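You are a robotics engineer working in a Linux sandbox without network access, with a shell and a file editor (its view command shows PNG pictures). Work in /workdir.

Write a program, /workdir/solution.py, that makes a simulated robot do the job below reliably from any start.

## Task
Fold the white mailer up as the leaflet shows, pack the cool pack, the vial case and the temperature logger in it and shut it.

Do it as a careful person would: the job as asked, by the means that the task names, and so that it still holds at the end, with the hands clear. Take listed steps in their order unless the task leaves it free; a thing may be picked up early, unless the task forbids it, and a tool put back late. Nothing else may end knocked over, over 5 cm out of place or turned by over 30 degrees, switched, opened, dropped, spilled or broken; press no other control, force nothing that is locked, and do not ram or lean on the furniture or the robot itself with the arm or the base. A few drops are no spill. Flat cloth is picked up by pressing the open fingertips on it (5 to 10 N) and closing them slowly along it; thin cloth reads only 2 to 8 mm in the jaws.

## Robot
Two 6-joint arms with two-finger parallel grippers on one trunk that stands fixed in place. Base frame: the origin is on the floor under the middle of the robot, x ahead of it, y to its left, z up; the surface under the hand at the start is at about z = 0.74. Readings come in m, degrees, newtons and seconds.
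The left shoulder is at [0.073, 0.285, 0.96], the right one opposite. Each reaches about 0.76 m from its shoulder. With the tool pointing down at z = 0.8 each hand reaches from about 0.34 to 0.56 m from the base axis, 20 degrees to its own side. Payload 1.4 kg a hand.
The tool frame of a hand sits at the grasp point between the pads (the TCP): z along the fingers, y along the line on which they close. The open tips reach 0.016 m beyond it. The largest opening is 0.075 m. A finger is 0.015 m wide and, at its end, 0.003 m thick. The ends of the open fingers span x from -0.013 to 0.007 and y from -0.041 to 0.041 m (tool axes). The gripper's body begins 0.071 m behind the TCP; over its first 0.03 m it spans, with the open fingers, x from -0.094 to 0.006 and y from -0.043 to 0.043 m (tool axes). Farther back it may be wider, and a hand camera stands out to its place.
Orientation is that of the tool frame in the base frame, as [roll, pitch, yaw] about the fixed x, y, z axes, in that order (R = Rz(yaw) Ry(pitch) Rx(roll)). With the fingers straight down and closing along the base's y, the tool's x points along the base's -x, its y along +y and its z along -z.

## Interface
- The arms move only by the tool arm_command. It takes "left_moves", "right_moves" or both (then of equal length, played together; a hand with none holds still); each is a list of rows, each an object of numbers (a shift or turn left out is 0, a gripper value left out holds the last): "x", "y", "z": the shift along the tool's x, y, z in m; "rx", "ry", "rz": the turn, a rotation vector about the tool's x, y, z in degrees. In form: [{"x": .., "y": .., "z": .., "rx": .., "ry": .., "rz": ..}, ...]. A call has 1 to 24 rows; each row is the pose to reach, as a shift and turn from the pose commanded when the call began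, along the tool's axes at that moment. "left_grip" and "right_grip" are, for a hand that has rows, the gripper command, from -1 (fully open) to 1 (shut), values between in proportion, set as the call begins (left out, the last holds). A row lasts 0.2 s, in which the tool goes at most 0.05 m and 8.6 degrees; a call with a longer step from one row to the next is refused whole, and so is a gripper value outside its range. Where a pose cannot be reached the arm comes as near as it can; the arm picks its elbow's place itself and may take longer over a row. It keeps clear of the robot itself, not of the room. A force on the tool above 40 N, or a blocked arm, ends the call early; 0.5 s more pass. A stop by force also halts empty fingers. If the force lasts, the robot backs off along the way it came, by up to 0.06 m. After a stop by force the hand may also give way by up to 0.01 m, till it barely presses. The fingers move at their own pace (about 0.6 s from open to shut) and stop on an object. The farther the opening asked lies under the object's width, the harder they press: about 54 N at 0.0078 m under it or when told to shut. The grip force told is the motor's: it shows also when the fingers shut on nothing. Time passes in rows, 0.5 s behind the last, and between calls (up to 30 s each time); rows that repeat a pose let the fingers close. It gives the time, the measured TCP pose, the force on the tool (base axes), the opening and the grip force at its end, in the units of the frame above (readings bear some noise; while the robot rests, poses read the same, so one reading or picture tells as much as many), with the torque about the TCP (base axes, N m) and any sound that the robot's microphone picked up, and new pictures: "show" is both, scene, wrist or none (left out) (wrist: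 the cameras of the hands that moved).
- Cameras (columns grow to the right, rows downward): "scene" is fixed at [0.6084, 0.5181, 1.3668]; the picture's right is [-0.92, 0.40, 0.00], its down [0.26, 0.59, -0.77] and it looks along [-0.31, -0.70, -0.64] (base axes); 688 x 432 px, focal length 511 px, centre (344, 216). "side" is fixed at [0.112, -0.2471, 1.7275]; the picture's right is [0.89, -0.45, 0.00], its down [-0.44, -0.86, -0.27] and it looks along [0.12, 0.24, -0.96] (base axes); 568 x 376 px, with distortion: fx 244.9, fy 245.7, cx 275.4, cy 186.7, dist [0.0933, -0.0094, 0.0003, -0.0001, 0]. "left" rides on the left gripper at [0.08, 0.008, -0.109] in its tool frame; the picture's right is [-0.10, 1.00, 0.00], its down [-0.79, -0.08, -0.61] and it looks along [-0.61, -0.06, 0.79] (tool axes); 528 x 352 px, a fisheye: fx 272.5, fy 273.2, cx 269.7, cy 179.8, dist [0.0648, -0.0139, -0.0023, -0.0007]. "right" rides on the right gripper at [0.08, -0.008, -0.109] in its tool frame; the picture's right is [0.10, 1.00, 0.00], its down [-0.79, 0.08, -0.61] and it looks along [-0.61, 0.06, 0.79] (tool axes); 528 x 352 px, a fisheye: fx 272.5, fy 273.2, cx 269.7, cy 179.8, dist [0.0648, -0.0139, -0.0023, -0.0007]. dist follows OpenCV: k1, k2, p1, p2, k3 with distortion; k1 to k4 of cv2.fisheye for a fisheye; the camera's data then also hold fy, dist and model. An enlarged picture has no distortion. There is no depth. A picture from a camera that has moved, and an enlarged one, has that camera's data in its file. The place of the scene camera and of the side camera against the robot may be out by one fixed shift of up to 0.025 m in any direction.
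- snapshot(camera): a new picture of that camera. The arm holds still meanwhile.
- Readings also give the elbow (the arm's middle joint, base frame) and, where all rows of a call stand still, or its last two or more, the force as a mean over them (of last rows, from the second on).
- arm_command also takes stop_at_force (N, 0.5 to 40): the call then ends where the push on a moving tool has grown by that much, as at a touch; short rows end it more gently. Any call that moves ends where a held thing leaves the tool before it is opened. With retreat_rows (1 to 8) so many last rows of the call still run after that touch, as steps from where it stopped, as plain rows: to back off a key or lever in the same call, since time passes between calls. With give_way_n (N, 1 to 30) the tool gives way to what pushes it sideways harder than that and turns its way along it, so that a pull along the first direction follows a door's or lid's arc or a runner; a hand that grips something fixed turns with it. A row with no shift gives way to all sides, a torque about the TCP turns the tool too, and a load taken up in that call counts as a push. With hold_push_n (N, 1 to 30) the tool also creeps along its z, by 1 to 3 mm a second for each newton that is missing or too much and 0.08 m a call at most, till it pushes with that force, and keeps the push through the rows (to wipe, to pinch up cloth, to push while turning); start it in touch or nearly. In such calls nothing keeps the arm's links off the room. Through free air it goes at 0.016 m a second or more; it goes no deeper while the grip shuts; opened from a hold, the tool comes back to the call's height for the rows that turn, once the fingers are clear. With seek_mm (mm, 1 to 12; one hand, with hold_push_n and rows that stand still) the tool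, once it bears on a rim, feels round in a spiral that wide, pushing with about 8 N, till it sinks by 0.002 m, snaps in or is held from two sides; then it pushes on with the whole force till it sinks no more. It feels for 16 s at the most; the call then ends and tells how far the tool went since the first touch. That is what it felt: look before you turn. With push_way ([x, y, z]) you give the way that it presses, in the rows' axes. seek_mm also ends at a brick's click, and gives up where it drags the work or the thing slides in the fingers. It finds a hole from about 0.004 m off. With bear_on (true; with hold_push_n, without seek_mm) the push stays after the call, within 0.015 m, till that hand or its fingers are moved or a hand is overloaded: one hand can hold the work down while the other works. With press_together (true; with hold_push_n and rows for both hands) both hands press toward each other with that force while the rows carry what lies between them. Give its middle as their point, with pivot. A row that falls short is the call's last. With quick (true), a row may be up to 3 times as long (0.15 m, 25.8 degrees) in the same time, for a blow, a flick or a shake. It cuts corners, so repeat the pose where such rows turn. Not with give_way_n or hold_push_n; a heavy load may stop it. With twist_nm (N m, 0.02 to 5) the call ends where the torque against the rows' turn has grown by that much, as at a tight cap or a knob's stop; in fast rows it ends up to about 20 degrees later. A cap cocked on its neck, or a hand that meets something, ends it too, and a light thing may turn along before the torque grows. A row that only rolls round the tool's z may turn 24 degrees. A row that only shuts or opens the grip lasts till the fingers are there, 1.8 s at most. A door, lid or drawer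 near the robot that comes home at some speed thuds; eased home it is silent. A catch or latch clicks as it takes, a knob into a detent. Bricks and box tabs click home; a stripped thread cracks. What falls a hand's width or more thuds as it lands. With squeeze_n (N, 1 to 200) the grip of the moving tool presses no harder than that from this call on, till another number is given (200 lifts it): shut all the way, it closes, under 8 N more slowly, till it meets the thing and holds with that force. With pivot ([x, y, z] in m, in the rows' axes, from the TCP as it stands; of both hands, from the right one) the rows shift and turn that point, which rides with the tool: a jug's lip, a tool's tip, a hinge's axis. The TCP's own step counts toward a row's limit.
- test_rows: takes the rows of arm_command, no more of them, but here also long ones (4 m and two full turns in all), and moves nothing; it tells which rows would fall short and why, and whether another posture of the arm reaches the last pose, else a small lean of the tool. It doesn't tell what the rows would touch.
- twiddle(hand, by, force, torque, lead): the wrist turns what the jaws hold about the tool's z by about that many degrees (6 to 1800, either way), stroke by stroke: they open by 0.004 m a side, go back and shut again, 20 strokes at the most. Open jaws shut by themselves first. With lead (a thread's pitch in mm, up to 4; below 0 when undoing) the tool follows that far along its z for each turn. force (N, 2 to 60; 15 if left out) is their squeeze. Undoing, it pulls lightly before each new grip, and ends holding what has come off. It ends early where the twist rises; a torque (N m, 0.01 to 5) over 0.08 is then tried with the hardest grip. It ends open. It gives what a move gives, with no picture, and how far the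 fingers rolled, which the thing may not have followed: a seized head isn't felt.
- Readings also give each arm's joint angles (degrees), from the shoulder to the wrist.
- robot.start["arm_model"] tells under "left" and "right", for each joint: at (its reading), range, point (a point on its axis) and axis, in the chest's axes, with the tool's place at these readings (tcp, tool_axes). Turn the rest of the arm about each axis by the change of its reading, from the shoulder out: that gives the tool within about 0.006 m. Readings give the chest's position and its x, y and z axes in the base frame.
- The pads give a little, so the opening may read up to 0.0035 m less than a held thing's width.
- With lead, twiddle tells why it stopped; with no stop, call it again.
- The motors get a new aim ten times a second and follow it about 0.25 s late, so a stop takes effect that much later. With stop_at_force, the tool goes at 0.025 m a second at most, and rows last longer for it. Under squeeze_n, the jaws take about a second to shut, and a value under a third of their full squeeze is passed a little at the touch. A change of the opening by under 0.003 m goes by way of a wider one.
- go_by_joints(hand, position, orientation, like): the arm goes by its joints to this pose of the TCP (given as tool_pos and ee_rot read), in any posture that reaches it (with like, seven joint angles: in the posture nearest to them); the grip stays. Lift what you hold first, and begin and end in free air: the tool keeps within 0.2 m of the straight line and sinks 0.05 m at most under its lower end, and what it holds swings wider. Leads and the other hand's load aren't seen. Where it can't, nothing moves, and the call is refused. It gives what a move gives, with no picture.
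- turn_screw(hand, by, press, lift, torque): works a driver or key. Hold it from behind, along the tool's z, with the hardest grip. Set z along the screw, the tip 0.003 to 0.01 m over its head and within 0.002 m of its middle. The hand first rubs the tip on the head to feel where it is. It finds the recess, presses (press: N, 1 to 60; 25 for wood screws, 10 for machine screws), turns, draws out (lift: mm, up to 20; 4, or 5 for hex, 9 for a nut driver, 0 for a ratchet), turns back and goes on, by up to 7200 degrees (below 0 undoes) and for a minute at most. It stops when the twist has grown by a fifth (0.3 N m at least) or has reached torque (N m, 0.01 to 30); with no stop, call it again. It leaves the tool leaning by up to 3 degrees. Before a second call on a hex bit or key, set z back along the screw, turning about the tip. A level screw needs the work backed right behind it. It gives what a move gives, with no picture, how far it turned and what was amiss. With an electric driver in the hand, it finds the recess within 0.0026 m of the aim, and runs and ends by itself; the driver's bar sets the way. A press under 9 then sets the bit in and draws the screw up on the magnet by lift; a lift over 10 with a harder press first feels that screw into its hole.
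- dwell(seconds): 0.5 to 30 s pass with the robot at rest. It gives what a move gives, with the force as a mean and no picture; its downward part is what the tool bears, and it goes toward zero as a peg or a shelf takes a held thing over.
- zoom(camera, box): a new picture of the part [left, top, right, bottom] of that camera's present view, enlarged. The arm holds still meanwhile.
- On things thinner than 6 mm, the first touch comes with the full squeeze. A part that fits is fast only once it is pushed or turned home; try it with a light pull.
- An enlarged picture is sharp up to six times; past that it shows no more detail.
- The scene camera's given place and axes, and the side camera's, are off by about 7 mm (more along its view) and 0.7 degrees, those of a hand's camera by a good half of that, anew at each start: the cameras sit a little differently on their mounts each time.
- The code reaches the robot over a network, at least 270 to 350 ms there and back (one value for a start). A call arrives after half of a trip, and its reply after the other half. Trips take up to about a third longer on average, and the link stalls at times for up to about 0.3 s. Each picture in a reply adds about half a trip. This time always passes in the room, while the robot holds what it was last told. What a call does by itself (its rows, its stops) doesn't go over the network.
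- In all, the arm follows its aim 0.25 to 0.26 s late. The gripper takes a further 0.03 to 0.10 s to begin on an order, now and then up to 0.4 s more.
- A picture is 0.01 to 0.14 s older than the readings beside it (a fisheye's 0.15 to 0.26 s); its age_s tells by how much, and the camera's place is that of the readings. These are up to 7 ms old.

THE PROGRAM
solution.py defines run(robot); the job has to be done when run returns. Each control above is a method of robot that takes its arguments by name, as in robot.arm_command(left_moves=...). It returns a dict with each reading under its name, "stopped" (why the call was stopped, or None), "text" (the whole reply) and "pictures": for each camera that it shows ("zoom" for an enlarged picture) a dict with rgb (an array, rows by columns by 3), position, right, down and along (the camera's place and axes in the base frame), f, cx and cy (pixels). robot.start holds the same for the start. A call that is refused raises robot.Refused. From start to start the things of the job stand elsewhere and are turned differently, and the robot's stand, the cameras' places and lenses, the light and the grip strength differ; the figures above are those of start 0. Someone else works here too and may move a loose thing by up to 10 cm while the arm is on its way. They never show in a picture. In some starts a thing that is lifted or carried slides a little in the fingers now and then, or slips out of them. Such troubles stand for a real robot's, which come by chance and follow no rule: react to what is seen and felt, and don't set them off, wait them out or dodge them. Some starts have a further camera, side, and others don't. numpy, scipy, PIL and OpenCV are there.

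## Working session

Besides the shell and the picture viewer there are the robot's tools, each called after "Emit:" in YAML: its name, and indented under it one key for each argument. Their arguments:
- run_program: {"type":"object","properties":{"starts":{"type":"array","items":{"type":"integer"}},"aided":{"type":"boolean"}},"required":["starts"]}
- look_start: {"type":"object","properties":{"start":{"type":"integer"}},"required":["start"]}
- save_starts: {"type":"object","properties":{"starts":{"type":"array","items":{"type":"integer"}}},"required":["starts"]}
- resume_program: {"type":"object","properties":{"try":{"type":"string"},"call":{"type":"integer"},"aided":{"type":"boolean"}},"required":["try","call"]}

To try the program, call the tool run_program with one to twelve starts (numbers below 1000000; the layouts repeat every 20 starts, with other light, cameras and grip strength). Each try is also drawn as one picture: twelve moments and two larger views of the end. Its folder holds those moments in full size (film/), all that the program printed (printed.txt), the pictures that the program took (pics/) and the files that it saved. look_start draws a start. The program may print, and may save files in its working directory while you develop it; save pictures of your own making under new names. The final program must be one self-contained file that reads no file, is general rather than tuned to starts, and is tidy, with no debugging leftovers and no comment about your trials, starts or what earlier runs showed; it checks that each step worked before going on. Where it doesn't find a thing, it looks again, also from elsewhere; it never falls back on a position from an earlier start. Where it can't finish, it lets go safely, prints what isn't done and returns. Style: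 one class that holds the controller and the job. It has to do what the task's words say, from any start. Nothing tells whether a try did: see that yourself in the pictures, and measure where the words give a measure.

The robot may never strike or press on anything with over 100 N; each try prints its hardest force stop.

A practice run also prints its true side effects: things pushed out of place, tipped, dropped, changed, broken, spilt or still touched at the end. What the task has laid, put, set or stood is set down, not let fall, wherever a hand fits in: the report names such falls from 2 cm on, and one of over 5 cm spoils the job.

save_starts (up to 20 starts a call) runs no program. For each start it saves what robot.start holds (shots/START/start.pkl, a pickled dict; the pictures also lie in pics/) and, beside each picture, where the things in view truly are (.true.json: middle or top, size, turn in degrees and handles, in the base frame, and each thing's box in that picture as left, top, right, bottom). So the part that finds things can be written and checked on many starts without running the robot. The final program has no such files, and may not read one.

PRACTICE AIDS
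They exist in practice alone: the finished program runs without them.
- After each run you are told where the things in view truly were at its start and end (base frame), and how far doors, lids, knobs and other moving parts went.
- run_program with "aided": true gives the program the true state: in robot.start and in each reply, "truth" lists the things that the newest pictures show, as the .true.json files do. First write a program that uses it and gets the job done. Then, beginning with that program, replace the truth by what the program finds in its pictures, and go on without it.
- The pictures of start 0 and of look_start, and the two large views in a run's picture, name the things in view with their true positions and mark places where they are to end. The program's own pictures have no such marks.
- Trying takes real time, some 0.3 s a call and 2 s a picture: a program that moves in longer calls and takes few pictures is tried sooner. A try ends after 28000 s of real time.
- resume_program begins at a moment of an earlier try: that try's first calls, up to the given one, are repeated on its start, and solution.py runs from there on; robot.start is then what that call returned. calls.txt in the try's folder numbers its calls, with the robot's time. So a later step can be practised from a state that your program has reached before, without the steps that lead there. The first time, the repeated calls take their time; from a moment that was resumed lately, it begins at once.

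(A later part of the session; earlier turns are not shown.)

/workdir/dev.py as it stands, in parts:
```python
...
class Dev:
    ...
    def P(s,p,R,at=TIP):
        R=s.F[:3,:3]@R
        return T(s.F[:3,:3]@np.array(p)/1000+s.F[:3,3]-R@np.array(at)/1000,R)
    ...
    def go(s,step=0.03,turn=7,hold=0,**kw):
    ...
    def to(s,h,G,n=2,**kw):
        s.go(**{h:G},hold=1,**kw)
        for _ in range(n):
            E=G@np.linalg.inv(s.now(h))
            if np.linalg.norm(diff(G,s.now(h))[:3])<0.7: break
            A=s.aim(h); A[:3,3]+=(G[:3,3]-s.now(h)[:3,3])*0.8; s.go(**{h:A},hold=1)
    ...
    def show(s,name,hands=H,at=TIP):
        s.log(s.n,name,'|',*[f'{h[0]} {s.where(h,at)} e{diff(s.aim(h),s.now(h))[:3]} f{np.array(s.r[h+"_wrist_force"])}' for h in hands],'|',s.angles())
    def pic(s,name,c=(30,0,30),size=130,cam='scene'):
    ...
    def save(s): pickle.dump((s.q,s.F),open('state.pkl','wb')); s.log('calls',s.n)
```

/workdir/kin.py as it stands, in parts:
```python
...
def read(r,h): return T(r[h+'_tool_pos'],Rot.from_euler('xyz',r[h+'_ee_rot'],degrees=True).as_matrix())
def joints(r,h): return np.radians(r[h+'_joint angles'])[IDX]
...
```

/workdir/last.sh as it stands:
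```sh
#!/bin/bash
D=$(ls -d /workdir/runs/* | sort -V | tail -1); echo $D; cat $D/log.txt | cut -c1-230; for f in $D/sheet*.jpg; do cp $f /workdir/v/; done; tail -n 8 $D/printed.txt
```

```bash
cd /workdir; ls start0/pics shots/9 shots/9/pics; ls v | head -80; cat shots/9/pics/*scene*.true.json | head -120
```

```text
shots/9:
pics
start.pkl

shots/9/pics:
000_left.json
000_left.png
000_left.true.json
000_right.json
000_right.png
000_right.true.json
000_scene.json
000_scene.png
000_scene.true.json
000_side.json
000_side.png
000_side.true.json

start0/pics:
000_left.json
000_left.png
000_right.json
000_right.png
000_scene.json
000_scene.png
000_side.json
000_side.png
a.png
leafA.png
leafB.png
rect.png
scene_0.png
scene_12.png
scene_16.png
scene_4.png
scene_8.png
sheet0.jpg
side_0.png
side_12.png
side_16.png
side_4.png
side_8.png
top.png
{"time_s": 0.0, "things": [{"name": "white mailer", "centre": [0.355, 0.002, 0.741], "size": [0.186, 0.103, 0.003], "yaw": -94.0, "tilt": 0, "foot_top_z": [0.74, 0.743], "box": [252, 195, 348, 273]}, {"name": "cool pack", "centre": [0.512, 0.362, 0.748], "size": [0.044, 0.072, 0.017], "yaw": 169.0, "tilt": 0, "foot_top_z": [0.74, 0.757]}, {"name": "white mailer inside", "top": [0.359, 0.002, 0.743], "size": [0.142, 0.076], "yaw": -94.0}, {"name": "vial case", "centre": [0.294, -0.297, 0.749], "size": [0.036, 0.07, 0.018], "yaw": 171.0, "tilt": 0, "foot_top_z": [0.74, 0.758], "box": [335, 340, 380, 395]}, {"name": "temperature logger", "centre": [0.497, -0.34, 0.748], "size": [0.028, 0.058, 0.016], "yaw": 153.0, "tilt": 0, "foot_top_z": [0.74, 0.756], "box": [481, 311, 512, 350]}, {"name": "white mailer left front ear", "centre": [0.284, 0.12, 0.741], "handles": [[0.289, 0.137, 0.741]], "moves": "turns", "axis": [1.0, -0.07, 0.0], "pivot":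 [0.28, 0.098, 0.741], "now": -0.0, "shut_open": [90.0, 0.0], "box": [220, 197, 251, 218]}, {"name": "white mailer left outer wall", "centre": [0.364, 0.125, 0.741], "moves": "turns", "axis": [1.0, -0.07, 0.0], "pivot": [0.362, 0.095, 0.741], "now": -0.0, "shut_open": [90.0, 0.0], "box": [242, 179, 305, 209]}, {"name": "white mailer left wall top", "centre": [0.367, 0.157, 0.741], "moves": "turns", "axis": [1.0, -0.07, 0.0], "pivot": [0.366, 0.154, 0.741], "now": -0.0, "shut_open": [90.0, 0.0], "box": [243, 178, 292, 191]}, {"name": "white mailer left inner wall", "centre": [0.369, 0.189, 0.741], "handles": [[0.371, 0.211, 0.741]], "moves": "turns", "axis": [1.0, -0.07, 0.0], "pivot": [0.367, 0.161, 0.741], "now": -0.0, "shut_open": [90.0, 0.0], "box": [236, 164, 290, 190]}, {"name": "white mailer front wall", "centre": [0.275, 0.008, 0.741], "moves": "turns", "axis": [0.07, 1.0, 0.0], "pivot": [0.304, 0.006, 0.741], "now": 0.0, "shut_open": [90.0, 0.0], "box": [221, 210, 289, 283]}, {"name": "white mailer right wall top", "centre": [0.344, -0.153, 0.741], "moves": "turns", "axis": [-1.0, 0.07, 0.0], "pivot": [0.344, -0.15, 0.741], "now": -0.0, "shut_open": [90.0, 0.0], "box": [306, 278, 365, 299]}, {"name": "white mailer right inner wall", "centre": [0.342, -0.185, 0.741], "handles": [[0.34, -0.207, 0.741]], "moves": "turns", "axis": [-1.0, 0.07, 0.0], "pivot": [0.344, -0.157, 0.741], "now": -0.0, "shut_open": [90.0, 0.0], "box": [307, 280, 381, 326]}, {"name": "white mailer right outer wall", "centre": [0.346, -0.121, 0.741], "moves": "turns", "axis": [-1.0, 0.07, 0.0], "pivot": [0.349, -0.091, 0.741], "now": -0.0, "shut_open": [90.0, 0.0], "box": [290, 254, 366, 299]}, {"name": "white mailer right front ear", "centre": [0.268, -0.104, 0.741], "handles": [[0.27, -0.122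, 0.741]], "moves": "turns", "axis": [-1.0, 0.07, 0.0], "pivot": [0.267, -0.082, 0.741], "now": -0.0, "shut_open": [90.0, 0.0], "box": [255, 272, 297, 300]}, {"name": "white mailer left back ear", "centre": [0.443, 0.108, 0.741], "handles": [[0.44, 0.125, 0.741]], "moves": "turns", "axis": [1.0, -0.07, 0.0], "pivot": [0.443, 0.086, 0.741], "now": 0.0, "shut_open": [90.0, 0.0], "box": [298, 179, 333, 195]}, {"name": "white mailer right back ear", "centre": [0.427, -0.116, 0.741], "handles": [[0.422, -0.133, 0.741]], "moves": "turns", "axis": [-1.0, 0.07, 0.0], "pivot": [0.43, -0.094, 0.741], "now": 0.0, "shut_open": [90.0, 0.0], "box": [349, 244, 383, 271]}]}
```

Emit:
look_start:
  start: 9

```text
t: 0.0
left_tool_pos: [0.3094, 0.1231, 0.9511]
left_ee_rot: [-179.9, -0.2, 179.7]
left_wrist_force: [-0.1, 0.0, -0.2]
left_ft_torque: [0.01, 0.0, 0.04]
left_gripper_width: 0.0752
left_gripper_force: 0.1
left_joint angles: [31.0, 15.7, 0.0, 93.2, 71.1, 89.8, 30.8]
left_elbow: [0.14, 0.2517, 1.2124]
right_tool_pos: [0.2978, -0.1507, 0.9797]
right_ee_rot: [179.6, 0.1, 180.0]
right_wrist_force: [-0.3, -0.3, -0.1]
right_ft_torque: [-0.01, 0.0, -0.04]
right_gripper_width: 0.0752
right_gripper_force: 0.0
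right_joint angles: [27.7, 10.0, 0.0, 93.8, 76.0, 89.7, 27.7]
right_elbow: [0.1176, -0.2683, 1.2224]
chest position: [0.0002, -0.0, 0.96]
chest axes: [[1.0, -0.0004, 0.0], [0.0004, 1.0, 0.0], [0.0, 0.0, 1.0]]
pictures: runs/012_start9/pics/000_scene.png, runs/012_start9/pics/000_right.png, runs/012_start9/pics/000_left.png, runs/012_start9/pics/000_side.png
```

View /workdir/runs/012_start9/pics/000_scene.png

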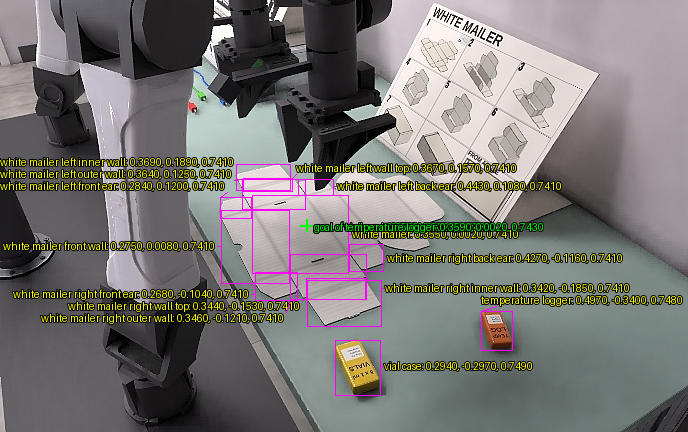

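View /workdir/v/leafA.png

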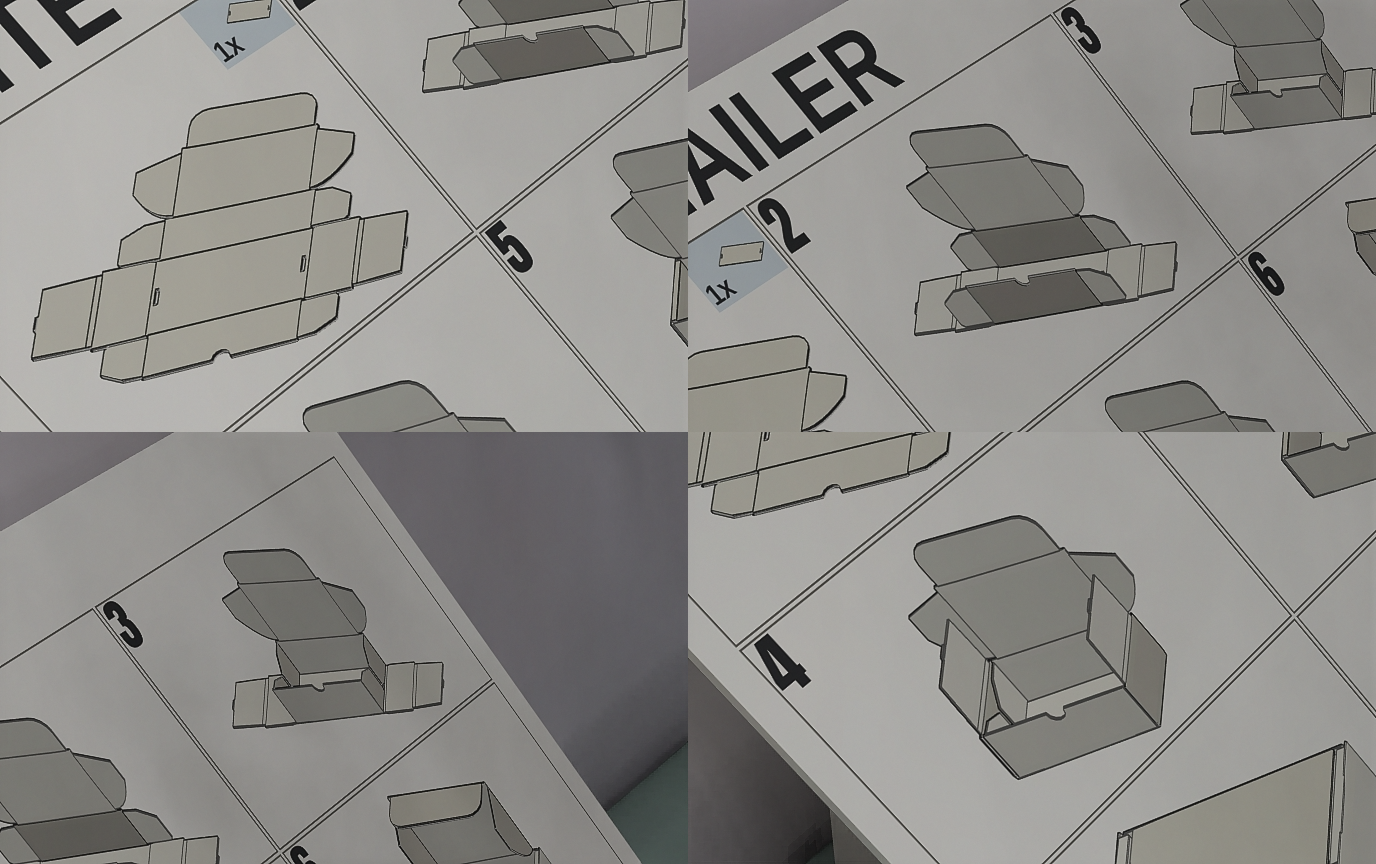

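View /workdir/v/top.png

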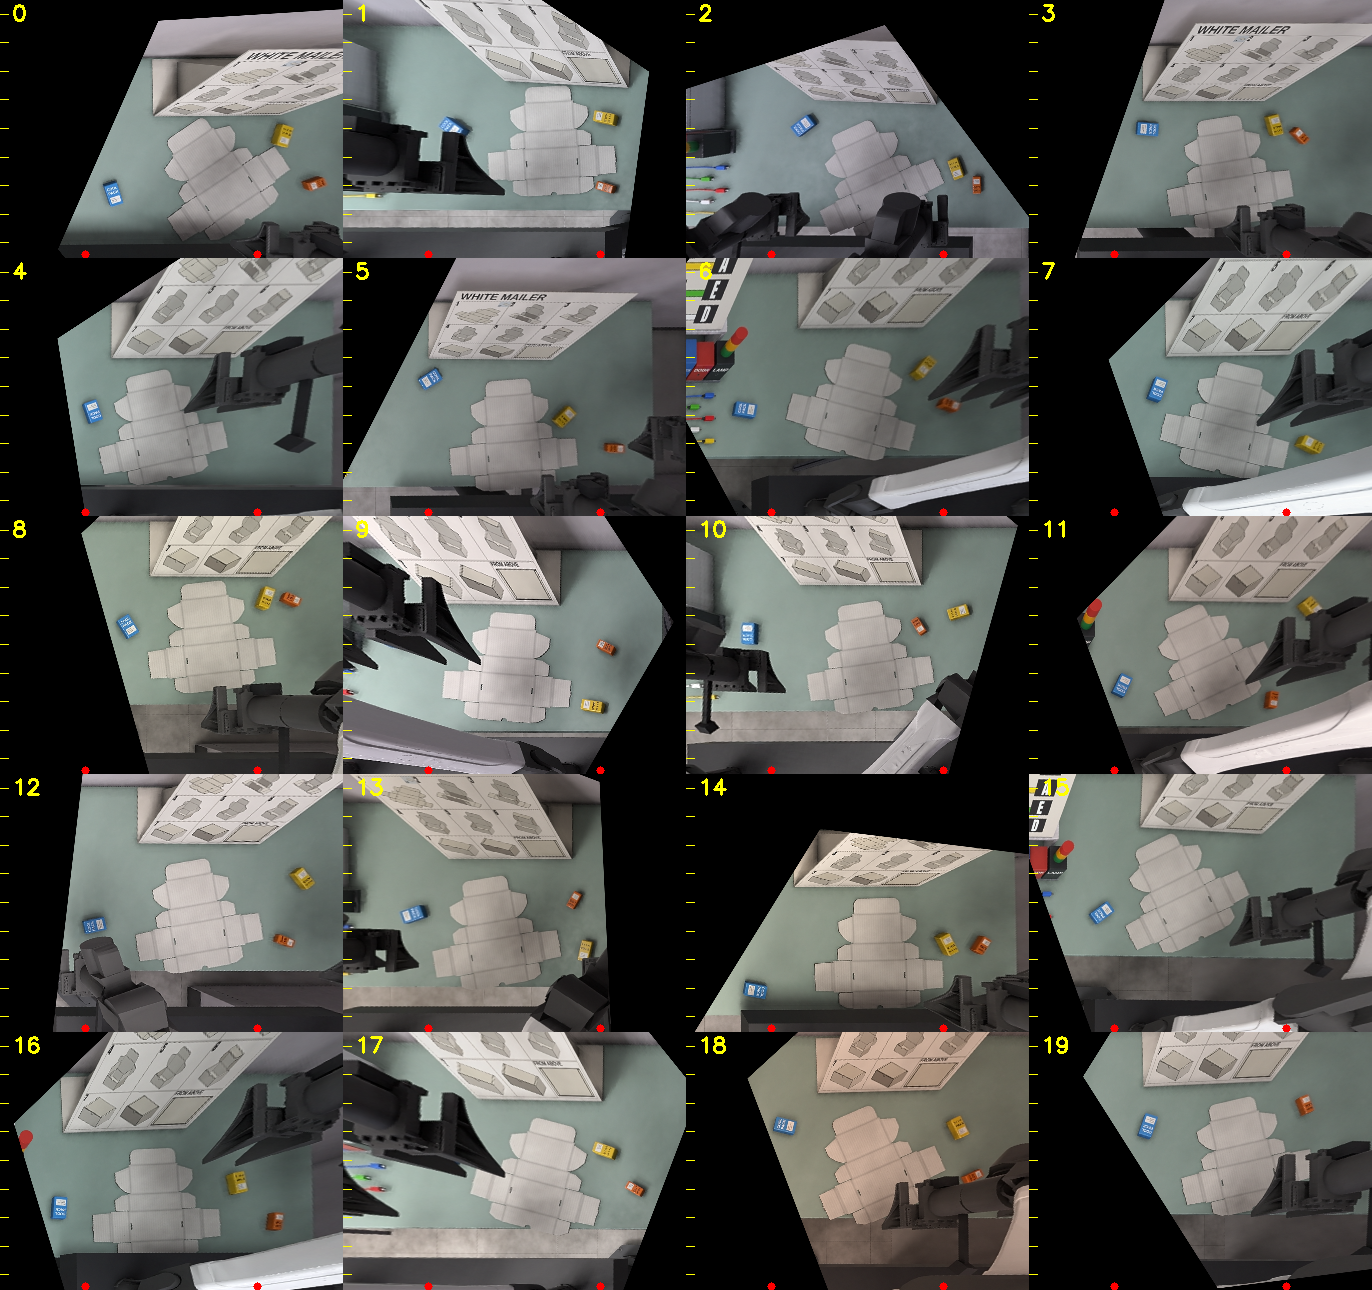

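```bash
cd /workdir; cat > fake.py <<'EOF'
# offline dry run of an experiment: checks limits and gaps
import sys,pickle,importlib,os; sys.path.insert(0,'/workdir')
from dev import *
class Fake:
    class Refused(Exception): pass
    def __init__(s,start=9):
        s.start=pickle.load(open(f'/workdir/shots/{start}/start.pkl','rb')); s.K={h:Kin(s.start['arm_model'][h]) for h in H}; s.q={h:joints(s.start,h) for h in H}; s.r={k:v for k,v in s.start.items()}; s.r['stopped']=None
        s.r={k:v for k,v in s.r.items() if k.startswith(('left_','right_','stopped'))}
    def arm_command(s,**a):
        for h in H:
            if h+'_moves' in a:
                M=s.K[h].fk(s.q[h])
                for m in a[h+'_moves']: s.q[h],e=s.K[h].ik(M@T([m['x'],m['y'],m['z']],rv(np.radians([m['rx'],m['ry'],m['rz']]))),s.q[h])
                s.r[h+'_joint angles']=list(np.insert(np.degrees(s.q[h]),2,0))
        return dict(s.r)
    def zoom(s,**a): return dict(pictures=dict(zoom=dict(rgb=np.zeros((432,688,3),np.uint8))))
    def snapshot(s,camera): return dict(pictures={camera:dict(rgb=np.zeros((432,688,3),np.uint8))})
    def dwell(s,**a): return dict(s.r)
if __name__=='__main__':
    os.makedirs('/tmp/fk',exist_ok=True); os.chdir('/tmp/fk')
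    import solution; solution.run(Fake())
    L=open('log.txt').read().split('\n')
    for i,l in enumerate(L):
        if l.startswith(('LIMIT','GAP','PLAT')): print(l,'   <<',next((x[:30] for x in L[i:] if x[:1].isdigit()),''))
    print(L[-2])
EOF
cat > solution.py <<'EOF'
import sys; sys.path.insert(0,'/workdir')
from dev import *
def run(robot):
    d=Dev(robot)
    RL=ori([0,0,-1],[-0.5,1,0])
    t=np.radians(20)
    RR=ori([0,np.sin(t),-np.cos(t)],[-1,0,0])
    at=np.array([-1,-15,16])
    d.go(right=d.P([25,-226,120],RR,at),right_grip=1-2*30/75)
    d.go(left=d.P([0,50,120],RL),left_grip=-1)
    d.to('left',d.P([0,50,12],RL)); d.show('above')
    d.go(left=d.P([0,50,-12],RL),hold=2); d.show('press',['left'])
    d.to('right',d.P([25,-224,8],RR,at)); d.show('above',['right'],at)
    d.go(right=d.P([25,-224,1],RR,at),hold=2); d.show('down',['right'],at)
    d.pic('down',(25,-215,10),40)
    for v in (-216,-208,-200,-192):
        d.go(right=d.P([25,v,1],RR,at),hold=1); d.show('push %d'%v,['right'],at)
    d.pic('pushed',(25,-215,10),40)
    for v,w in ((-192,4),(-192,8),(-192,13),(-192,20),(-192,30),(-180,45),(-160,55),(-130,55),(-100,50),(-90,50)):
        d.go(right=d.P([25,v,w],RR,at),hold=1); d.show('lift %d %d'%(v,w),['right'],at)
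        if w in (13,30,45): d.pic('lift',(25,-180,10),70)
    d.pic('up')
    d.go(right=d.P([25,-200,60],RR,at),hold=1); d.show('release',['right'],at)
    d.pic('released')
    d.save()
EOF
python3 fake.py
```

```text
calls 28
```

Emit:
run_program:
  starts: [9]
  aided: true

```text
start 9: the program ran to its end; ended at 40 s after 31 calls; force stops 0; side effects: sm box is still touched; picture: runs/013_start9/film.png
truly, at the start (base frame, m): white mailer middle [0.355, 0.002, 0.741], turned -94.0 degrees; cool pack middle [0.512, 0.362, 0.748], turned 169.0 degrees; white mailer inside top [0.359, 0.002, 0.743], turned -94.0 degrees; vial case middle [0.294, -0.297, 0.749], turned 171.0 degrees; temperature logger middle [0.497, -0.34, 0.748], turned 153.0 degrees; white mailer left front ear middle [0.284, 0.12, 0.741], turned to -0.0 degrees (shut 90.0, open 0.0); white mailer left outer wall middle [0.364, 0.125, 0.741], turned to -0.0 degrees (shut 90.0, open 0.0); white mailer left wall top middle [0.367, 0.157, 0.741], turned to -0.0 degrees (shut 90.0, open 0.0); white mailer left inner wall middle [0.369, 0.189, 0.741], turned to -0.0 degrees (shut 90.0, open 0.0); white mailer front wall middle [0.275, 0.008, 0.741], turned to 0.0 degrees (shut 90.0, open 0.0); white mailer right wall top middle [0.344, -0.153, 0.741], turned to -0.0 degrees (shut 90.0, open 0.0); white mailer right inner wall middle [0.342, -0.185, 0.741], turned to -0.0 degrees (shut 90.0, open 0.0); white mailer right outer wall middle [0.346, -0.121, 0.741], turned to -0.0 degrees (shut 90.0, open 0.0); white mailer right front ear middle [0.268, -0.104, 0.741], turned to -0.0 degrees (shut 90.0, open 0.0); white mailer left back ear middle [0.443, 0.108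, 0.741], turned to 0.0 degrees (shut 90.0, open 0.0); white mailer right back ear middle [0.427, -0.116, 0.741], turned to 0.0 degrees (shut 90.0, open 0.0)
truly, at the end (base frame, m): white mailer middle [0.355, 0.006, 0.741], turned -94.0 degrees; cool pack middle [0.512, 0.362, 0.748], turned 169.0 degrees; white mailer inside top [0.359, 0.006, 0.743], turned -94.0 degrees; vial case middle [0.294, -0.297, 0.749], turned 171.0 degrees; temperature logger middle [0.497, -0.34, 0.748], turned 153.0 degrees; white mailer left outer wall middle [0.364, 0.129, 0.742], turned to 0.0 degrees (shut 90.0, open 0.0); white mailer right inner wall middle [0.343, -0.181, 0.742], turned to 0.8 degrees (shut 90.0, open 0.0); white mailer right wall top middle [0.345, -0.149, 0.742], turned to 0.7 degrees (shut 90.0, open 0.0); white mailer back wall middle [0.436, 0.001, 0.742], turned to 0.0 degrees (shut 90.0, open 0.0); white mailer front wall middle [0.275, 0.012, 0.742], turned to 0.1 degrees (shut 90.0, open 0.0); white mailer left back ear middle [0.442, 0.113, 0.742], turned to 0.0 degrees (shut 90.0, open 0.0); white mailer left front ear middle [0.283, 0.124, 0.742], turned to 0.0 degrees (shut 90.0, open 0.0); white mailer right outer wall middle [0.347, -0.117, 0.741], turned to 0.0 degrees (shut 90.0, open 0.0); white mailer left wall top middle [0.366, 0.162, 0.742], turned to -0.0 degrees (shut 90.0, open 0.0); white mailer right back ear middle [0.427, -0.111, 0.742], turned to 0.0 degrees (shut 90.0, open 0.0); white mailer left inner wall middle [0.368, 0.194, 0.742], turned to -0.0 degrees (shut 90.0, open 0.0)
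truly, parts that move: white mailer left front ear turns from 90 (shut) to 0 (open) degrees: -0 at the start, -0 to -0 on the way, 0 at the end; white mailer left outer wall turns from 90 (shut) to 0 (open) degrees: -0 at the start, -0 to -0 on the way, 0 at the end; white mailer left wall top turns from 90 (shut) to 0 (open) degrees: -0 at the start, -0 to -0 on the way, -0 at the end; white mailer left inner wall turns from 90 (shut) to 0 (open) degrees: -0 at the start, -0 to -0 on the way, -0 at the end; white mailer front wall turns from 90 (shut) to 0 (open) degrees: 0 at the start, 0 to 0.1 on the way, 0.1 at the end; white mailer right wall top turns from 90 (shut) to 0 (open) degrees: -0 at the start, -0 to 1.9 on the way, 0.7 at the end; white mailer right inner wall turns from 90 (shut) to 0 (open) degrees: -0 at the start, -0 to 1.6 on the way, 0.8 at the end; white mailer right outer wall turns from 90 (shut) to 0 (open) degrees: -0 at the start, -0 to 3.3 on the way, 0 at the end
```

```bash
cd /workdir; ./last.sh
```

```text
/workdir/runs/013_start9
4 above | l [-0.2 50.  12.4] e[-0.3  0.   2.2] f[-0.1  0.1  0.6] r [  25.2 -211.8  127.6] e[0.2 0.2 2.5] f[0.6 0.3 0.5] | pos=[0, 0, 1, 0, 0]
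5 press | l [ 0.8 49.3  2.6] e[ 0.7 -0.7 14.6] f[-0.9  1.8  6.6] | pos=[0, 0, 1, 0, 0]
8 above | r [  24.6 -224.7    7.2] e[ 1.2 -1.4  1.6] f[ 0.8 -0.6  0.9] | pos=[0, 0, 1, 0, 0]
9 down | r [  24.1 -225.3    1.8] e[-0.9 -1.   0.7] f[-1.  -0.2  0.5] | pos=[0, 0, 1, 0, 0]
10 PIC down pos=[0, 0, 1, 0, 0]
11 push -216 | r [  24.4 -216.9    1.6] e[-0.7 -0.8  0.5] f[-0.7  0.1  0.1] | pos=[0, 0, 1, 0, 0]
12 push -208 | r [  24.  -214.6    1.4] e[-1.4 -6.1  0.3] f[-1.2 -2.   1. ] | pos=[0, 0, 1, 0, 0]
13 push -200 | r [  24.1 -214.     1.3] e[ -1.7 -13.   -0.1] f[-1.  -4.5  3. ] | pos=[0, 0, 1, 0, 0]
14 push -192 | r [  24.7 -210.5    1.4] e[ -1.4 -17.1  -0.2] f[ 0.1 -3.6  1.8] | pos=[0, 3, 1, 0, 0]
15 PIC pushed pos=[0, 3, 1, 0, 0]
16 lift -192 4 | r [  24.3 -210.6    1.5] e[ -1.8 -17.1  -3.2] f[-1.  -3.6  0.4] | pos=[0, 3, 1, 0, 0]
17 lift -192 8 | r [  24.  -209.8    1.4] e[ -2.1 -16.4  -7.3] f[-0.5 -3.8  0.7] | pos=[0, 4, 1, 0, 0]
18 lift -192 13 | r [  25.  -209.5    6. ] e[ -1.1 -16.1  -7.6] f[ 1.1 -2.8 -0.8] | Ro=1.7 pos=[0, 4, 1, 0, 0]
19 PIC lift Ro=1.7 pos=[0, 4, 1, 0, 0]
20 lift -192 20 | r [  24.2 -209.1   12.1] e[ -1.9 -15.7  -8.5] f[ 0.3 -2.7 -1.2] | Ri=1.6 Ro=3.3 Rt=1.9 pos=[0, 4, 1, 0, 0]
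21 lift -192 30 | r [  23.  -197.    25.6] e[-2.2 -4.4 -4.5] f[ 0.1 -0.6 -1.5] | Ri=0.8 Rt=0.7 pos=[0, 4, 1, 0, 0]
22 PIC lift Ri=0.8 Rt=0.7 pos=[0, 4, 1, 0, 0]
23 lift -180 45 | r [  24.5 -183.2   41.8] e[-0.7 -2.9 -3.3] f[-1.  -0.3 -2.3] | Ri=0.8 Rt=0.7 pos=[0, 4, 1, 0, 0]
24 PIC lift Ri=0.8 Rt=0.7 pos=[0, 4, 1, 0, 0]
25 lift -160 55 | r [  25.3 -162.    52.7] e[ 0.1 -1.8 -2.4] f[ 0.1 -0.1  0. ] | Ri=0.8 Rt=0.7 pos=[0, 4, 1, 0, 0]
26 lift -130 55 | r [  25.5 -130.1   56.1] e[ 0.5 -0.2  1.1] f[-0.7 -0.3  0.7] | Ri=0.8 Rt=0.7 pos=[0, 4, 1, 0, 0]
27 lift -100 50 | r [  24.8 -100.6   50.2] e[-0.2 -0.7  0.3] f[-0.7 -1.1  0.7] | Ri=0.8 Rt=0.7 pos=[0, 4, 1, 0, 0]
28 lift -90 50 | r [ 25.  -90.2  50.9] e[-0.  -0.3  0.9] f[-0.8 -1.9  0.9] | Ri=0.8 Rt=0.7 pos=[0, 4, 1, 0, 0]
29 PIC up Ri=0.8 Rt=0.7 pos=[0, 4, 1, 0, 0]
30 release | r [  27.  -200.2   57.7] e[ 2.1 -0.2 -2.4] f[ 1.7  0.2 -0.3] | Ri=0.8 Rt=0.7 pos=[0, 4, 1, 0, 0]
31 PIC released Ri=0.8 Rt=0.7 pos=[0, 4, 1, 0, 0]
calls 31
```

View /workdir/v/sheet0.jpg

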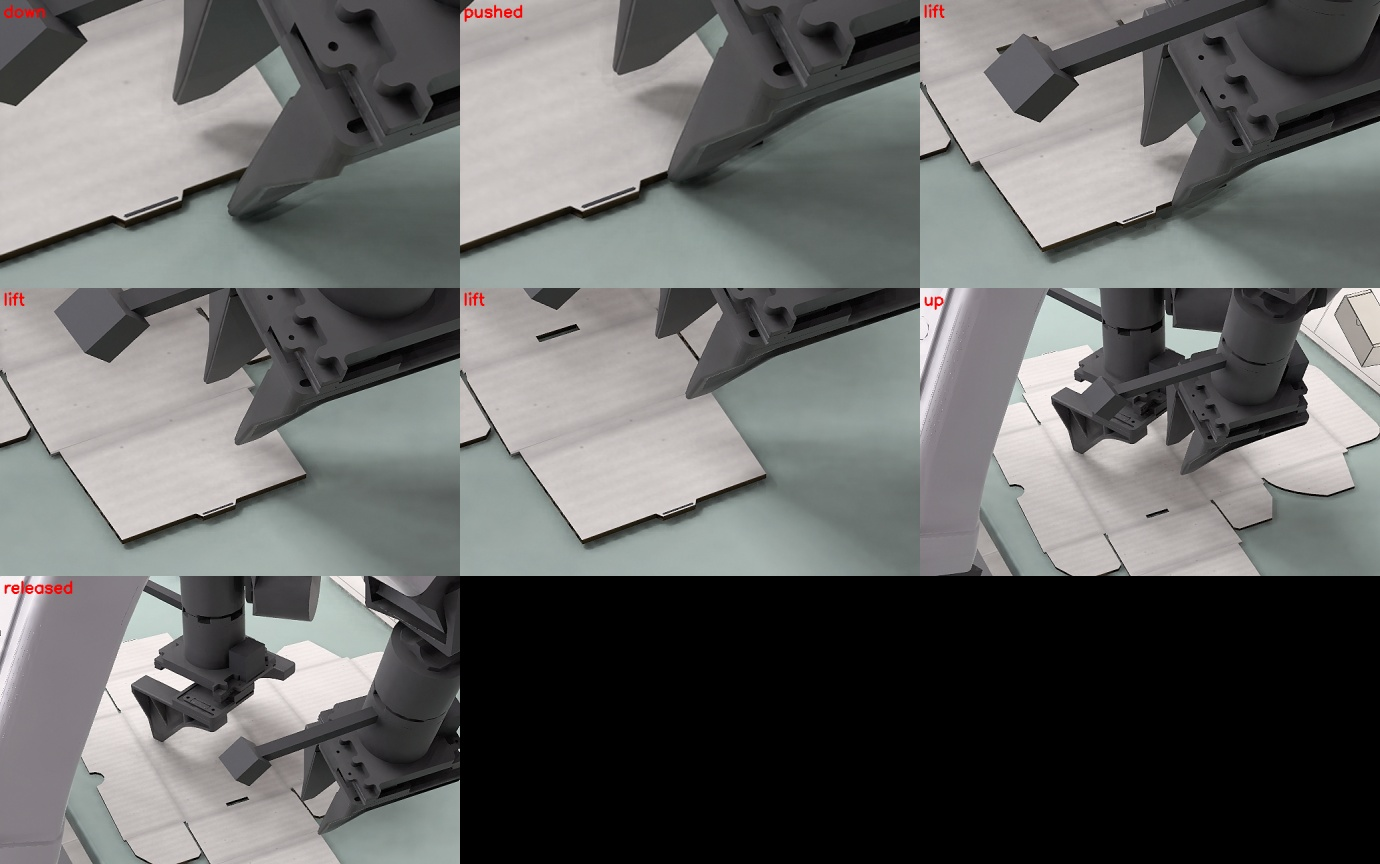

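```bash
cd /workdir; cat > solution.py <<'EOF'
import sys; sys.path.insert(0,'/workdir')
from dev import *
def run(robot):
    d=Dev(robot)
    RL=ori([0,0,-1],[-0.5,1,0])
    t=np.radians(20)
    RR=ori([0,np.sin(t),-np.cos(t)],[-1,0,0])
    at=np.array([-1,-15,16])
    d.go(right=d.P([25,-226,120],RR,at),right_grip=1-2*30/75)
    d.go(left=d.P([0,50,120],RL),left_grip=-1)
    d.to('left',d.P([0,50,12],RL)); d.show('above')
    d.go(left=d.P([0,50,-40],RL),hold=2); d.show('press',['left'])
    d.to('right',d.P([25,-224,8],RR,at)); d.show('above',['right'],at)
    d.go(right=d.P([25,-224,1],RR,at),hold=2); d.show('down',['right'],at)
    for v in (-200,-175):
        d.go(right=d.P([25,v,1],RR,at),hold=1); d.show('push %d'%v,['right'],at)
    for v,w in ((-175,12),(-175,20),(-172,28),(-165,36),(-155,44)):
        d.go(right=d.P([25,v,w],RR,at),hold=0); d.show('lift %d %d'%(v,w),['right'],at)
    d.pic('up',(25,-180,10),70)
    d.go(right=d.P([25,-240,50],RR,at),hold=1); d.show('release',['right'],at)
    d.pic('released',(25,-180,10),70)
    d.to('right',d.P([25,-230,1],RR,at)); d.show('down',['right'],at)
    for v,w in ((-200,1),(-180,8),(-170,25),(-150,40),(-120,50),(-100,50),(-92,50),(-130,50),(-170,30),(-90,50),(-75,45),(-170,30),(-60,40),(-170,30)):
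        d.go(right=d.P([25,v,w],RR,at),hold=1); d.show('fold %d %d'%(v,w),['right'],at)
        if v in(-200,-120,-60): d.pic('fold',(25,-150,30),90)
    d.pic('end',(25,-150,30),90)
    d.r=robot.dwell(seconds=20); d.show('dwell')
    d.save()
EOF
python3 fake.py
```

```text
GAP -3    << 30 fold -75 45 | r [ 25.  -75.
GAP -15    << 32 fold -60 40 | r [ 25.  -60.
calls 35
```

Emit:
run_program:
  starts: [9]
  aided: true

```text
start 9: the program ran to its end; ended at 76 s after 42 calls; force stops 0; side effects: sm box is still touched; picture: runs/014_start9/film.png
truly, at the start (base frame, m): white mailer middle [0.355, 0.002, 0.741], turned -94.0 degrees; cool pack middle [0.512, 0.362, 0.748], turned 169.0 degrees; white mailer inside top [0.359, 0.002, 0.743], turned -94.0 degrees; vial case middle [0.294, -0.297, 0.749], turned 171.0 degrees; temperature logger middle [0.497, -0.34, 0.748], turned 153.0 degrees; white mailer left front ear middle [0.284, 0.12, 0.741], turned to -0.0 degrees (shut 90.0, open 0.0); white mailer left outer wall middle [0.364, 0.125, 0.741], turned to -0.0 degrees (shut 90.0, open 0.0); white mailer left wall top middle [0.367, 0.157, 0.741], turned to -0.0 degrees (shut 90.0, open 0.0); white mailer left inner wall middle [0.369, 0.189, 0.741], turned to -0.0 degrees (shut 90.0, open 0.0); white mailer front wall middle [0.275, 0.008, 0.741], turned to 0.0 degrees (shut 90.0, open 0.0); white mailer right wall top middle [0.344, -0.153, 0.741], turned to -0.0 degrees (shut 90.0, open 0.0); white mailer right inner wall middle [0.342, -0.185, 0.741], turned to -0.0 degrees (shut 90.0, open 0.0); white mailer right outer wall middle [0.346, -0.121, 0.741], turned to -0.0 degrees (shut 90.0, open 0.0); white mailer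 right front ear middle [0.268, -0.104, 0.741], turned to -0.0 degrees (shut 90.0, open 0.0); white mailer left back ear middle [0.443, 0.108, 0.741], turned to 0.0 degrees (shut 90.0, open 0.0); white mailer right back ear middle [0.427, -0.116, 0.741], turned to 0.0 degrees (shut 90.0, open 0.0)
truly, at the end (base frame, m): white mailer middle [0.356, 0.002, 0.741], turned -94.0 degrees; cool pack middle [0.512, 0.362, 0.748], turned 169.0 degrees; white mailer inside top [0.36, 0.002, 0.743], turned -94.0 degrees; vial case middle [0.294, -0.297, 0.749], turned 171.0 degrees; temperature logger middle [0.497, -0.34, 0.748], turned 153.0 degrees; white mailer right inner wall middle [0.343, -0.173, 0.769], turned to 46.5 degrees (shut 90.0, open 0.0); white mailer right wall top middle [0.344, -0.153, 0.745], turned to 3.2 degrees (shut 90.0, open 0.0); white mailer right outer wall middle [0.347, -0.12, 0.743], turned to 3.5 degrees (shut 90.0, open 0.0); white mailer left outer wall middle [0.364, 0.125, 0.742], turned to 0.0 degrees (shut 90.0, open 0.0); white mailer right back ear middle [0.427, -0.115, 0.742], turned to -0.0 degrees (shut 90.0, open 0.0); white mailer back wall middle [0.437, -0.003, 0.741], turned to 0.0 degrees (shut 90.0, open 0.0); white mailer front wall middle [0.275, 0.008, 0.742], turned to 0.0 degrees (shut 90.0, open 0.0); white mailer left back ear middle [0.443, 0.109, 0.742], turned to 0.0 degrees (shut 90.0, open 0.0); white mailer left front ear middle [0.284, 0.12, 0.742], turned to 0.0 degrees (shut 90.0, open 0.0); white mailer left wall top middle [0.367, 0.158, 0.742], turned to -0.0 degrees (shut 90.0, open 0.0); white mailer right front ear middle [0.268, -0.104, 0.742], turned to 0.0 degrees (shut 90.0, open 0.0)
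truly, parts that move: white mailer left front ear turns from 90 (shut) to 0 (open) degrees: -0 at the start, -0 to -0 on the way, 0 at the end; white mailer left outer wall turns from 90 (shut) to 0 (open) degrees: -0 at the start, -0 to -0 on the way, 0 at the end; white mailer left wall top turns from 90 (shut) to 0 (open) degrees: -0 at the start, -0 to -0 on the way, -0 at the end; white mailer left inner wall turns from 90 (shut) to 0 (open) degrees: -0 at the start, -0 to -0 on the way, -0 at the end; white mailer front wall turns from 90 (shut) to 0 (open) degrees: 0 at the start, 0 to 0 on the way, 0 at the end; white mailer right wall top turns from 90 (shut) to 0 (open) degrees: -0 at the start, -0.6 to 18.2 on the way, 3.2 at the end; white mailer right inner wall turns from 90 (shut) to 0 (open) degrees: -0 at the start, -0 to 117 on the way, 46.5 at the end; white mailer right outer wall turns from 90 (shut) to 0 (open) degrees: -0 at the start, -0.1 to 19.7 on the way, 3.5 at the end
```

```bash
cd /workdir; ./last.sh
```

```text
/workdir/runs/014_start9
5 above | l [ 0.2 49.5 12.6] e[ 0.1 -1.8  3.2] f[-1.   0.1  0.8] r [  25.5 -211.4  127.4] e[0.5 0.5 2.3] f[-0.7  0.9  0.4] | pos=[0, 0, 1, 0, 0]
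6 press | l [ 0.1 49.9  1.7] e[ 0.2 -0.3 41.7] f[-1.5  1.  19.4] | pos=[0, 0, 1, 0, 0]
9 above | r [  24.6 -223.9    7.8] e[ 0.9 -0.8  0.3] f[ 0.9 -1.1  0.2] | pos=[0, 0, 1, 0, 0]
10 down | r [  23.9 -224.6    1.3] e[-1.1 -0.5  0.3] f[ 0.2 -0.5 -0.5] | pos=[0, 0, 1, 0, 0]
11 push -200 | r [  24.9 -214.     1.5] e[ -1.  -13.2   0.2] f[-0.3 -5.   2.7] | pos=[0, 0, 1, 0, 0]
12 push -175 | r [  24.7 -211.5    1. ] e[ -2.8 -33.7  -1.3] f[ -2.7 -10.3   4.3] | pos=[0, 0, 1, 0, 0]
13 lift -175 12 | r [  24.9 -212.     2.8] e[ -2.5 -34.2 -10.5] f[-0.3 -8.  -2.2] | pos=[0, 0, 1, 0, 0]
14 lift -175 20 | r [  24.4 -211.5    9.3] e[ -3.  -33.7 -12.1] f[-0.4 -8.1 -1. ] | Ri=1.1 Ro=2.5 Rt=1.3 pos=[0, 0, 1, 0, 0]
15 lift -172 28 | r [  24.8 -209.5   18.6] e[ -2.7 -34.7 -10.8] f[ 0.6 -8.3 -1. ] | Ri=7.3 Ro=0.7 Rt=7.4 pos=[0, 0, 1, 0, 0]
16 lift -165 36 | r [  24.8 -205.3   29. ] e[ -3.  -37.2  -8.5] f[ 0.7 -9.3  1.1] | Ri=13.9 Rt=13.0 pos=[0, 0, 1, 0, 0]
17 lift -155 44 | r [  24.1 -199.4   37.9] e[ -3.9 -41.1  -7.8] f[ 0.  -9.1  3.4] | Ri=23.6 Rt=14.4 pos=[0, 0, 1, 0, 0]
18 PIC up Ri=23.6 Rt=14.4 pos=[0, 0, 1, 0, 0]
19 release | r [  26.4 -241.8   48.9] e[ 1.3 -1.7 -1.2] f[ 0.9 -0.2 -1.3] | Ri=7.2 Rt=-0.6 pos=[0, 0, 1, 0, 0]
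20 PIC released Ri=7.2 Rt=-0.6 pos=[0, 0, 1, 0, 0]
23 down | r [  26.4 -229.7    1.4] e[ 3.  -2.8  2.2] f[ 1.1 -0.8  2.1] | Ri=7.2 Rt=-0.6 pos=[0, 0, 1, 0, 0]
24 fold -200 1 | r [  24.2 -212.     1.3] e[ -1.6 -11.2  -0.1] f[-1.  -3.6  1.5] | Ri=7.1 pos=[0, 0, 1, 0, 0]
25 PIC fold Ri=7.1 pos=[0, 0, 1, 0, 0]
26 fold -180 8 | r [  24.1 -210.5    1.6] e[ -2.9 -28.3  -7.4] f[-0.4 -8.3  1.2] | Ri=7.0 pos=[0, 0, 1, 0, 0]
27 fold -170 25 | r [  24.1 -206.1   18.9] e[ -3.3 -33.4  -7.4] f[ 0.  -8.   1.2] | Ri=17.6 Rt=6.2 pos=[0, 0, 1, 0, 0]
28 fold -150 40 | r [  23.5 -171.5   38.8] e[ -2.9 -19.7  -1.9] f[-0.6 -1.8  0.3] | Ri=45.8 Ro=6.8 Rt=14.4 pos=[0, 0, 1, 0, 0]
29 fold -120 50 | r [  23.2 -135.3   47.9] e[ -2.7 -14.   -2.6] f[-1.  -3.7  0.6] | Ri=91.1 Ro=19.7 Rt=18.2 pos=[0, 0, 1, 0, 0]
30 PIC fold Ri=91.2 Ro=19.7 Rt=18.2 pos=[0, 0, 1, 0, 0]
31 fold -100 50 | r [  22.8 -113.    49. ] e[ -3.  -11.9  -1.4] f[-0.7 -1.3  0.2] | Ri=117.0 Ro=16.1 Rt=15.0 pos=[1, 0, 1, 0, 0]
32 fold -92 50 | r [  22.9 -100.4   48.4] e[-2.6 -7.7 -1.8] f[-0.2 -1.6  0.6] | Ri=75.0 Ro=5.7 Rt=4.6 pos=[1, 0, 1, 0, 0]
33 fold -130 50 | r [  23.7 -129.6   48.3] e[-1.1  0.6 -1.7] f[ 2.6  1.3 -1.3] | Ri=61.2 Ro=5.7 Rt=4.6 pos=[1, 0, 1, 0, 0]
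34 fold -170 30 | r [  25.3 -167.7   32. ] e[0.4 2.3 2. ] f[ 3.   0.4 -1.6] | Ri=51.5 Ro=3.7 Rt=4.3 pos=[1, 0, 1, 0, 0]
  NOTE ['right hand out of reach, approached as far as the arm can: row 3 (row 3: the arm would meet the other arm; short by 0.004 m and 0.0 degrees)']
  STOP None
35 fold -90 50 | r [ 25.6 -93.   49.8] e[0. 0. 0.] f[-2.7 -1.3  0.6] | Ri=51.4 Ro=3.7 Rt=4.3 pos=[1, 0, 1, 0, 0]
GAP -3
  NOTE ['right hand out of reach, approached as far as the arm can: row 1 (row 1: the arm would meet the other arm; short by 0.019 m and 0.0 degrees)']
  STOP None
36 fold -75 45 | r [ 25.7 -92.6  50.5] e[0. 0. 0.] f[-1.2 -1.1  0.3] | Ri=51.4 Ro=3.7 Rt=4.3 pos=[1, 0, 1, 0, 0]
37 fold -170 30 | r [  23.4 -170.3   26.4] e[-1.4  0.  -3.7] f[ 2.2  1.1 -0.3] | Ri=45.1 Ro=3.0 Rt=3.1 pos=[1, 0, 1, 0, 0]
GAP -15
  NOTE ['right hand out of reach, approached as far as the arm can: row 4 (row 4: the arm would meet the other arm; short by 0.03 m and 0.0 degrees)']
  STOP None
38 fold -60 40 | r [ 22.6 -92.4  39.3] e[0. 0. 0.] f[-1.7 -0.6 -0.8] | Ri=46.5 Ro=3.4 Rt=3.2 pos=[1, 0, 1, 0, 0]
39 PIC fold Ri=46.5 Ro=3.4 Rt=3.2 pos=[1, 0, 1, 0, 0]
40 fold -170 30 | r [  25.2 -167.6   27.5] e[ 0.6  2.6 -2.6] f[1.4 1.  0. ] | Ri=46.5 Ro=3.4 Rt=3.2 pos=[1, 0, 1, 0, 0]
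41 PIC end Ri=46.5 Ro=3.4 Rt=3.2 pos=[1, 0, 1, 0, 0]
41 dwell | l [ 0.3 50.   1.8] e[ 0.4 -0.1 41.8] f[-0.9  1.4 18.6] r [  24.6 -153.7   32.2] e[-0.   2.4 -2.9] f[ 0.7  0.7 -1.1] | Ri=46.5 Ro=3.5 Rt=3.2 pos=[1, 0, 1, 0, 0]
calls 41
```

View /workdir/v/sheet0.jpg

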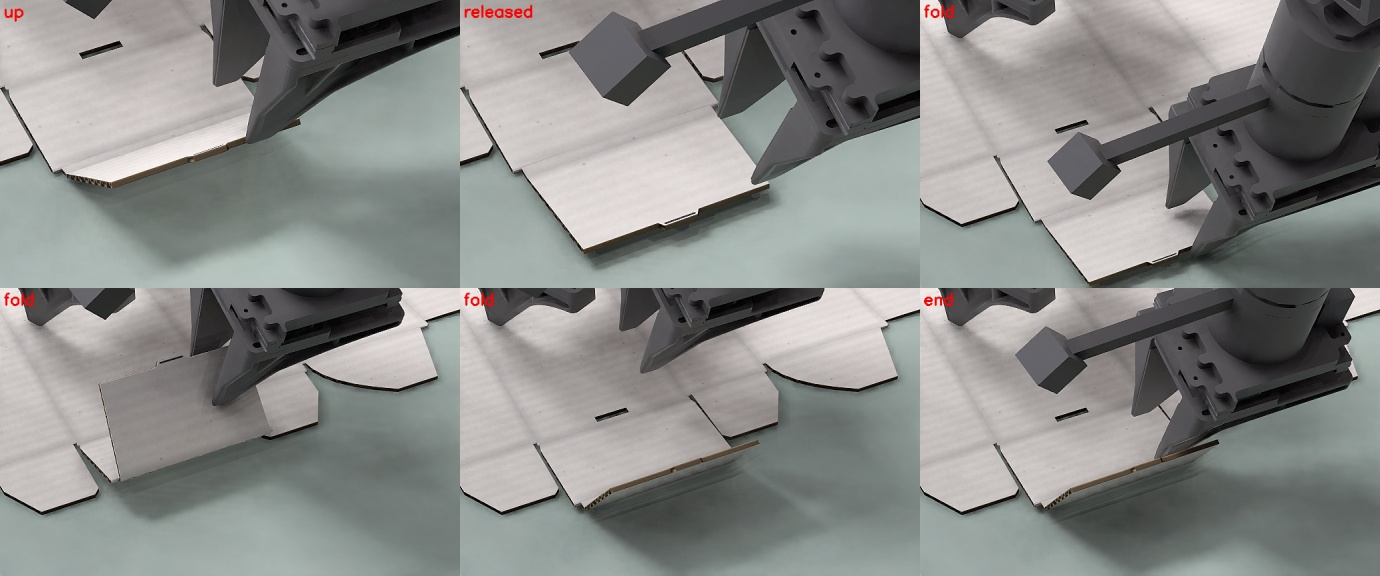

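```bash
cd /workdir
cat > solution.py <<'EOF'
import sys; sys.path.insert(0,'/workdir')
from dev import *
def run(robot):
    d=Dev(robot)
    RL=ori([0.15,-0.5,-1],[0,1,0])
    RL=ori([0,-0.55,-1],[0,1,0])
    t=np.radians(20)
    RR=ori([0,np.sin(t),-np.cos(t)],[-1,0,0])
    at=np.array([-1,-15,16])
    U=76
    d.go(right=d.P([U,-150,120],RR,at),right_grip=1-2*30/75)
    d.go(left=d.P([U-10,50,120],RL),left_grip=-1)
    d.to('left',d.P([U-10,50,14],RL)); d.show('above')
    d.go(left=d.P([U-10,50,-40],RL),hold=2); d.show('press',['left'])
    d.to('right',d.P([U,-146,8],RR,at))
    d.go(right=d.P([U,-146,1],RR,at),hold=2); d.show('down',['right'],at)
    d.go(right=d.P([U,-102,1],RR,at),hold=1); d.show('push',['right'],at)
    for v,w in ((-102,15),(-100,24),(-96,32),(-92,38)):
        d.go(right=d.P([U,v,w],RR,at),hold=0); d.show('lift %d %d'%(v,w),['right'],at)
    d.go(right=d.P([U,-160,40],RR,at),hold=1); d.show('release',['right'],at)
    d.pic('released',(U,-120,10),60)
    d.go(right=d.P([U,-160,40],RR,at),right_grip=1,hold=4)
    at=np.array([-1,3,16])
    RR=ori([0,0.9,-1],[-1,0,0])
    d.to('right',d.P([U,-150,6],RR,at))
    for a in (45,60,75,90,105,120,135,150,165):
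        P=lambda a,r=30: d.P([U,-90-r*np.cos(np.radians(a))-2*np.sin(np.radians(a)),1.5+r*np.sin(np.radians(a))-2*np.cos(np.radians(a))],RR,at)
        d.go(right=[P(b) for b in range(max(15,a-60),a+1,15)],hold=2); d.show('fold %d'%a,['right'],at)
        if a in (60,165): d.pic('fold',(U,-100,10),60)
        d.go(right=[P(b) for b in range(a,max(15,a-75)-1,-15)],hold=2); d.show('   back',['right'],at)
    d.pic('end',(U,-100,10),60)
    d.r=robot.dwell(seconds=20); d.show('dwell')
    d.save()
EOF
python3 fake.py
```

```text
calls 36
```

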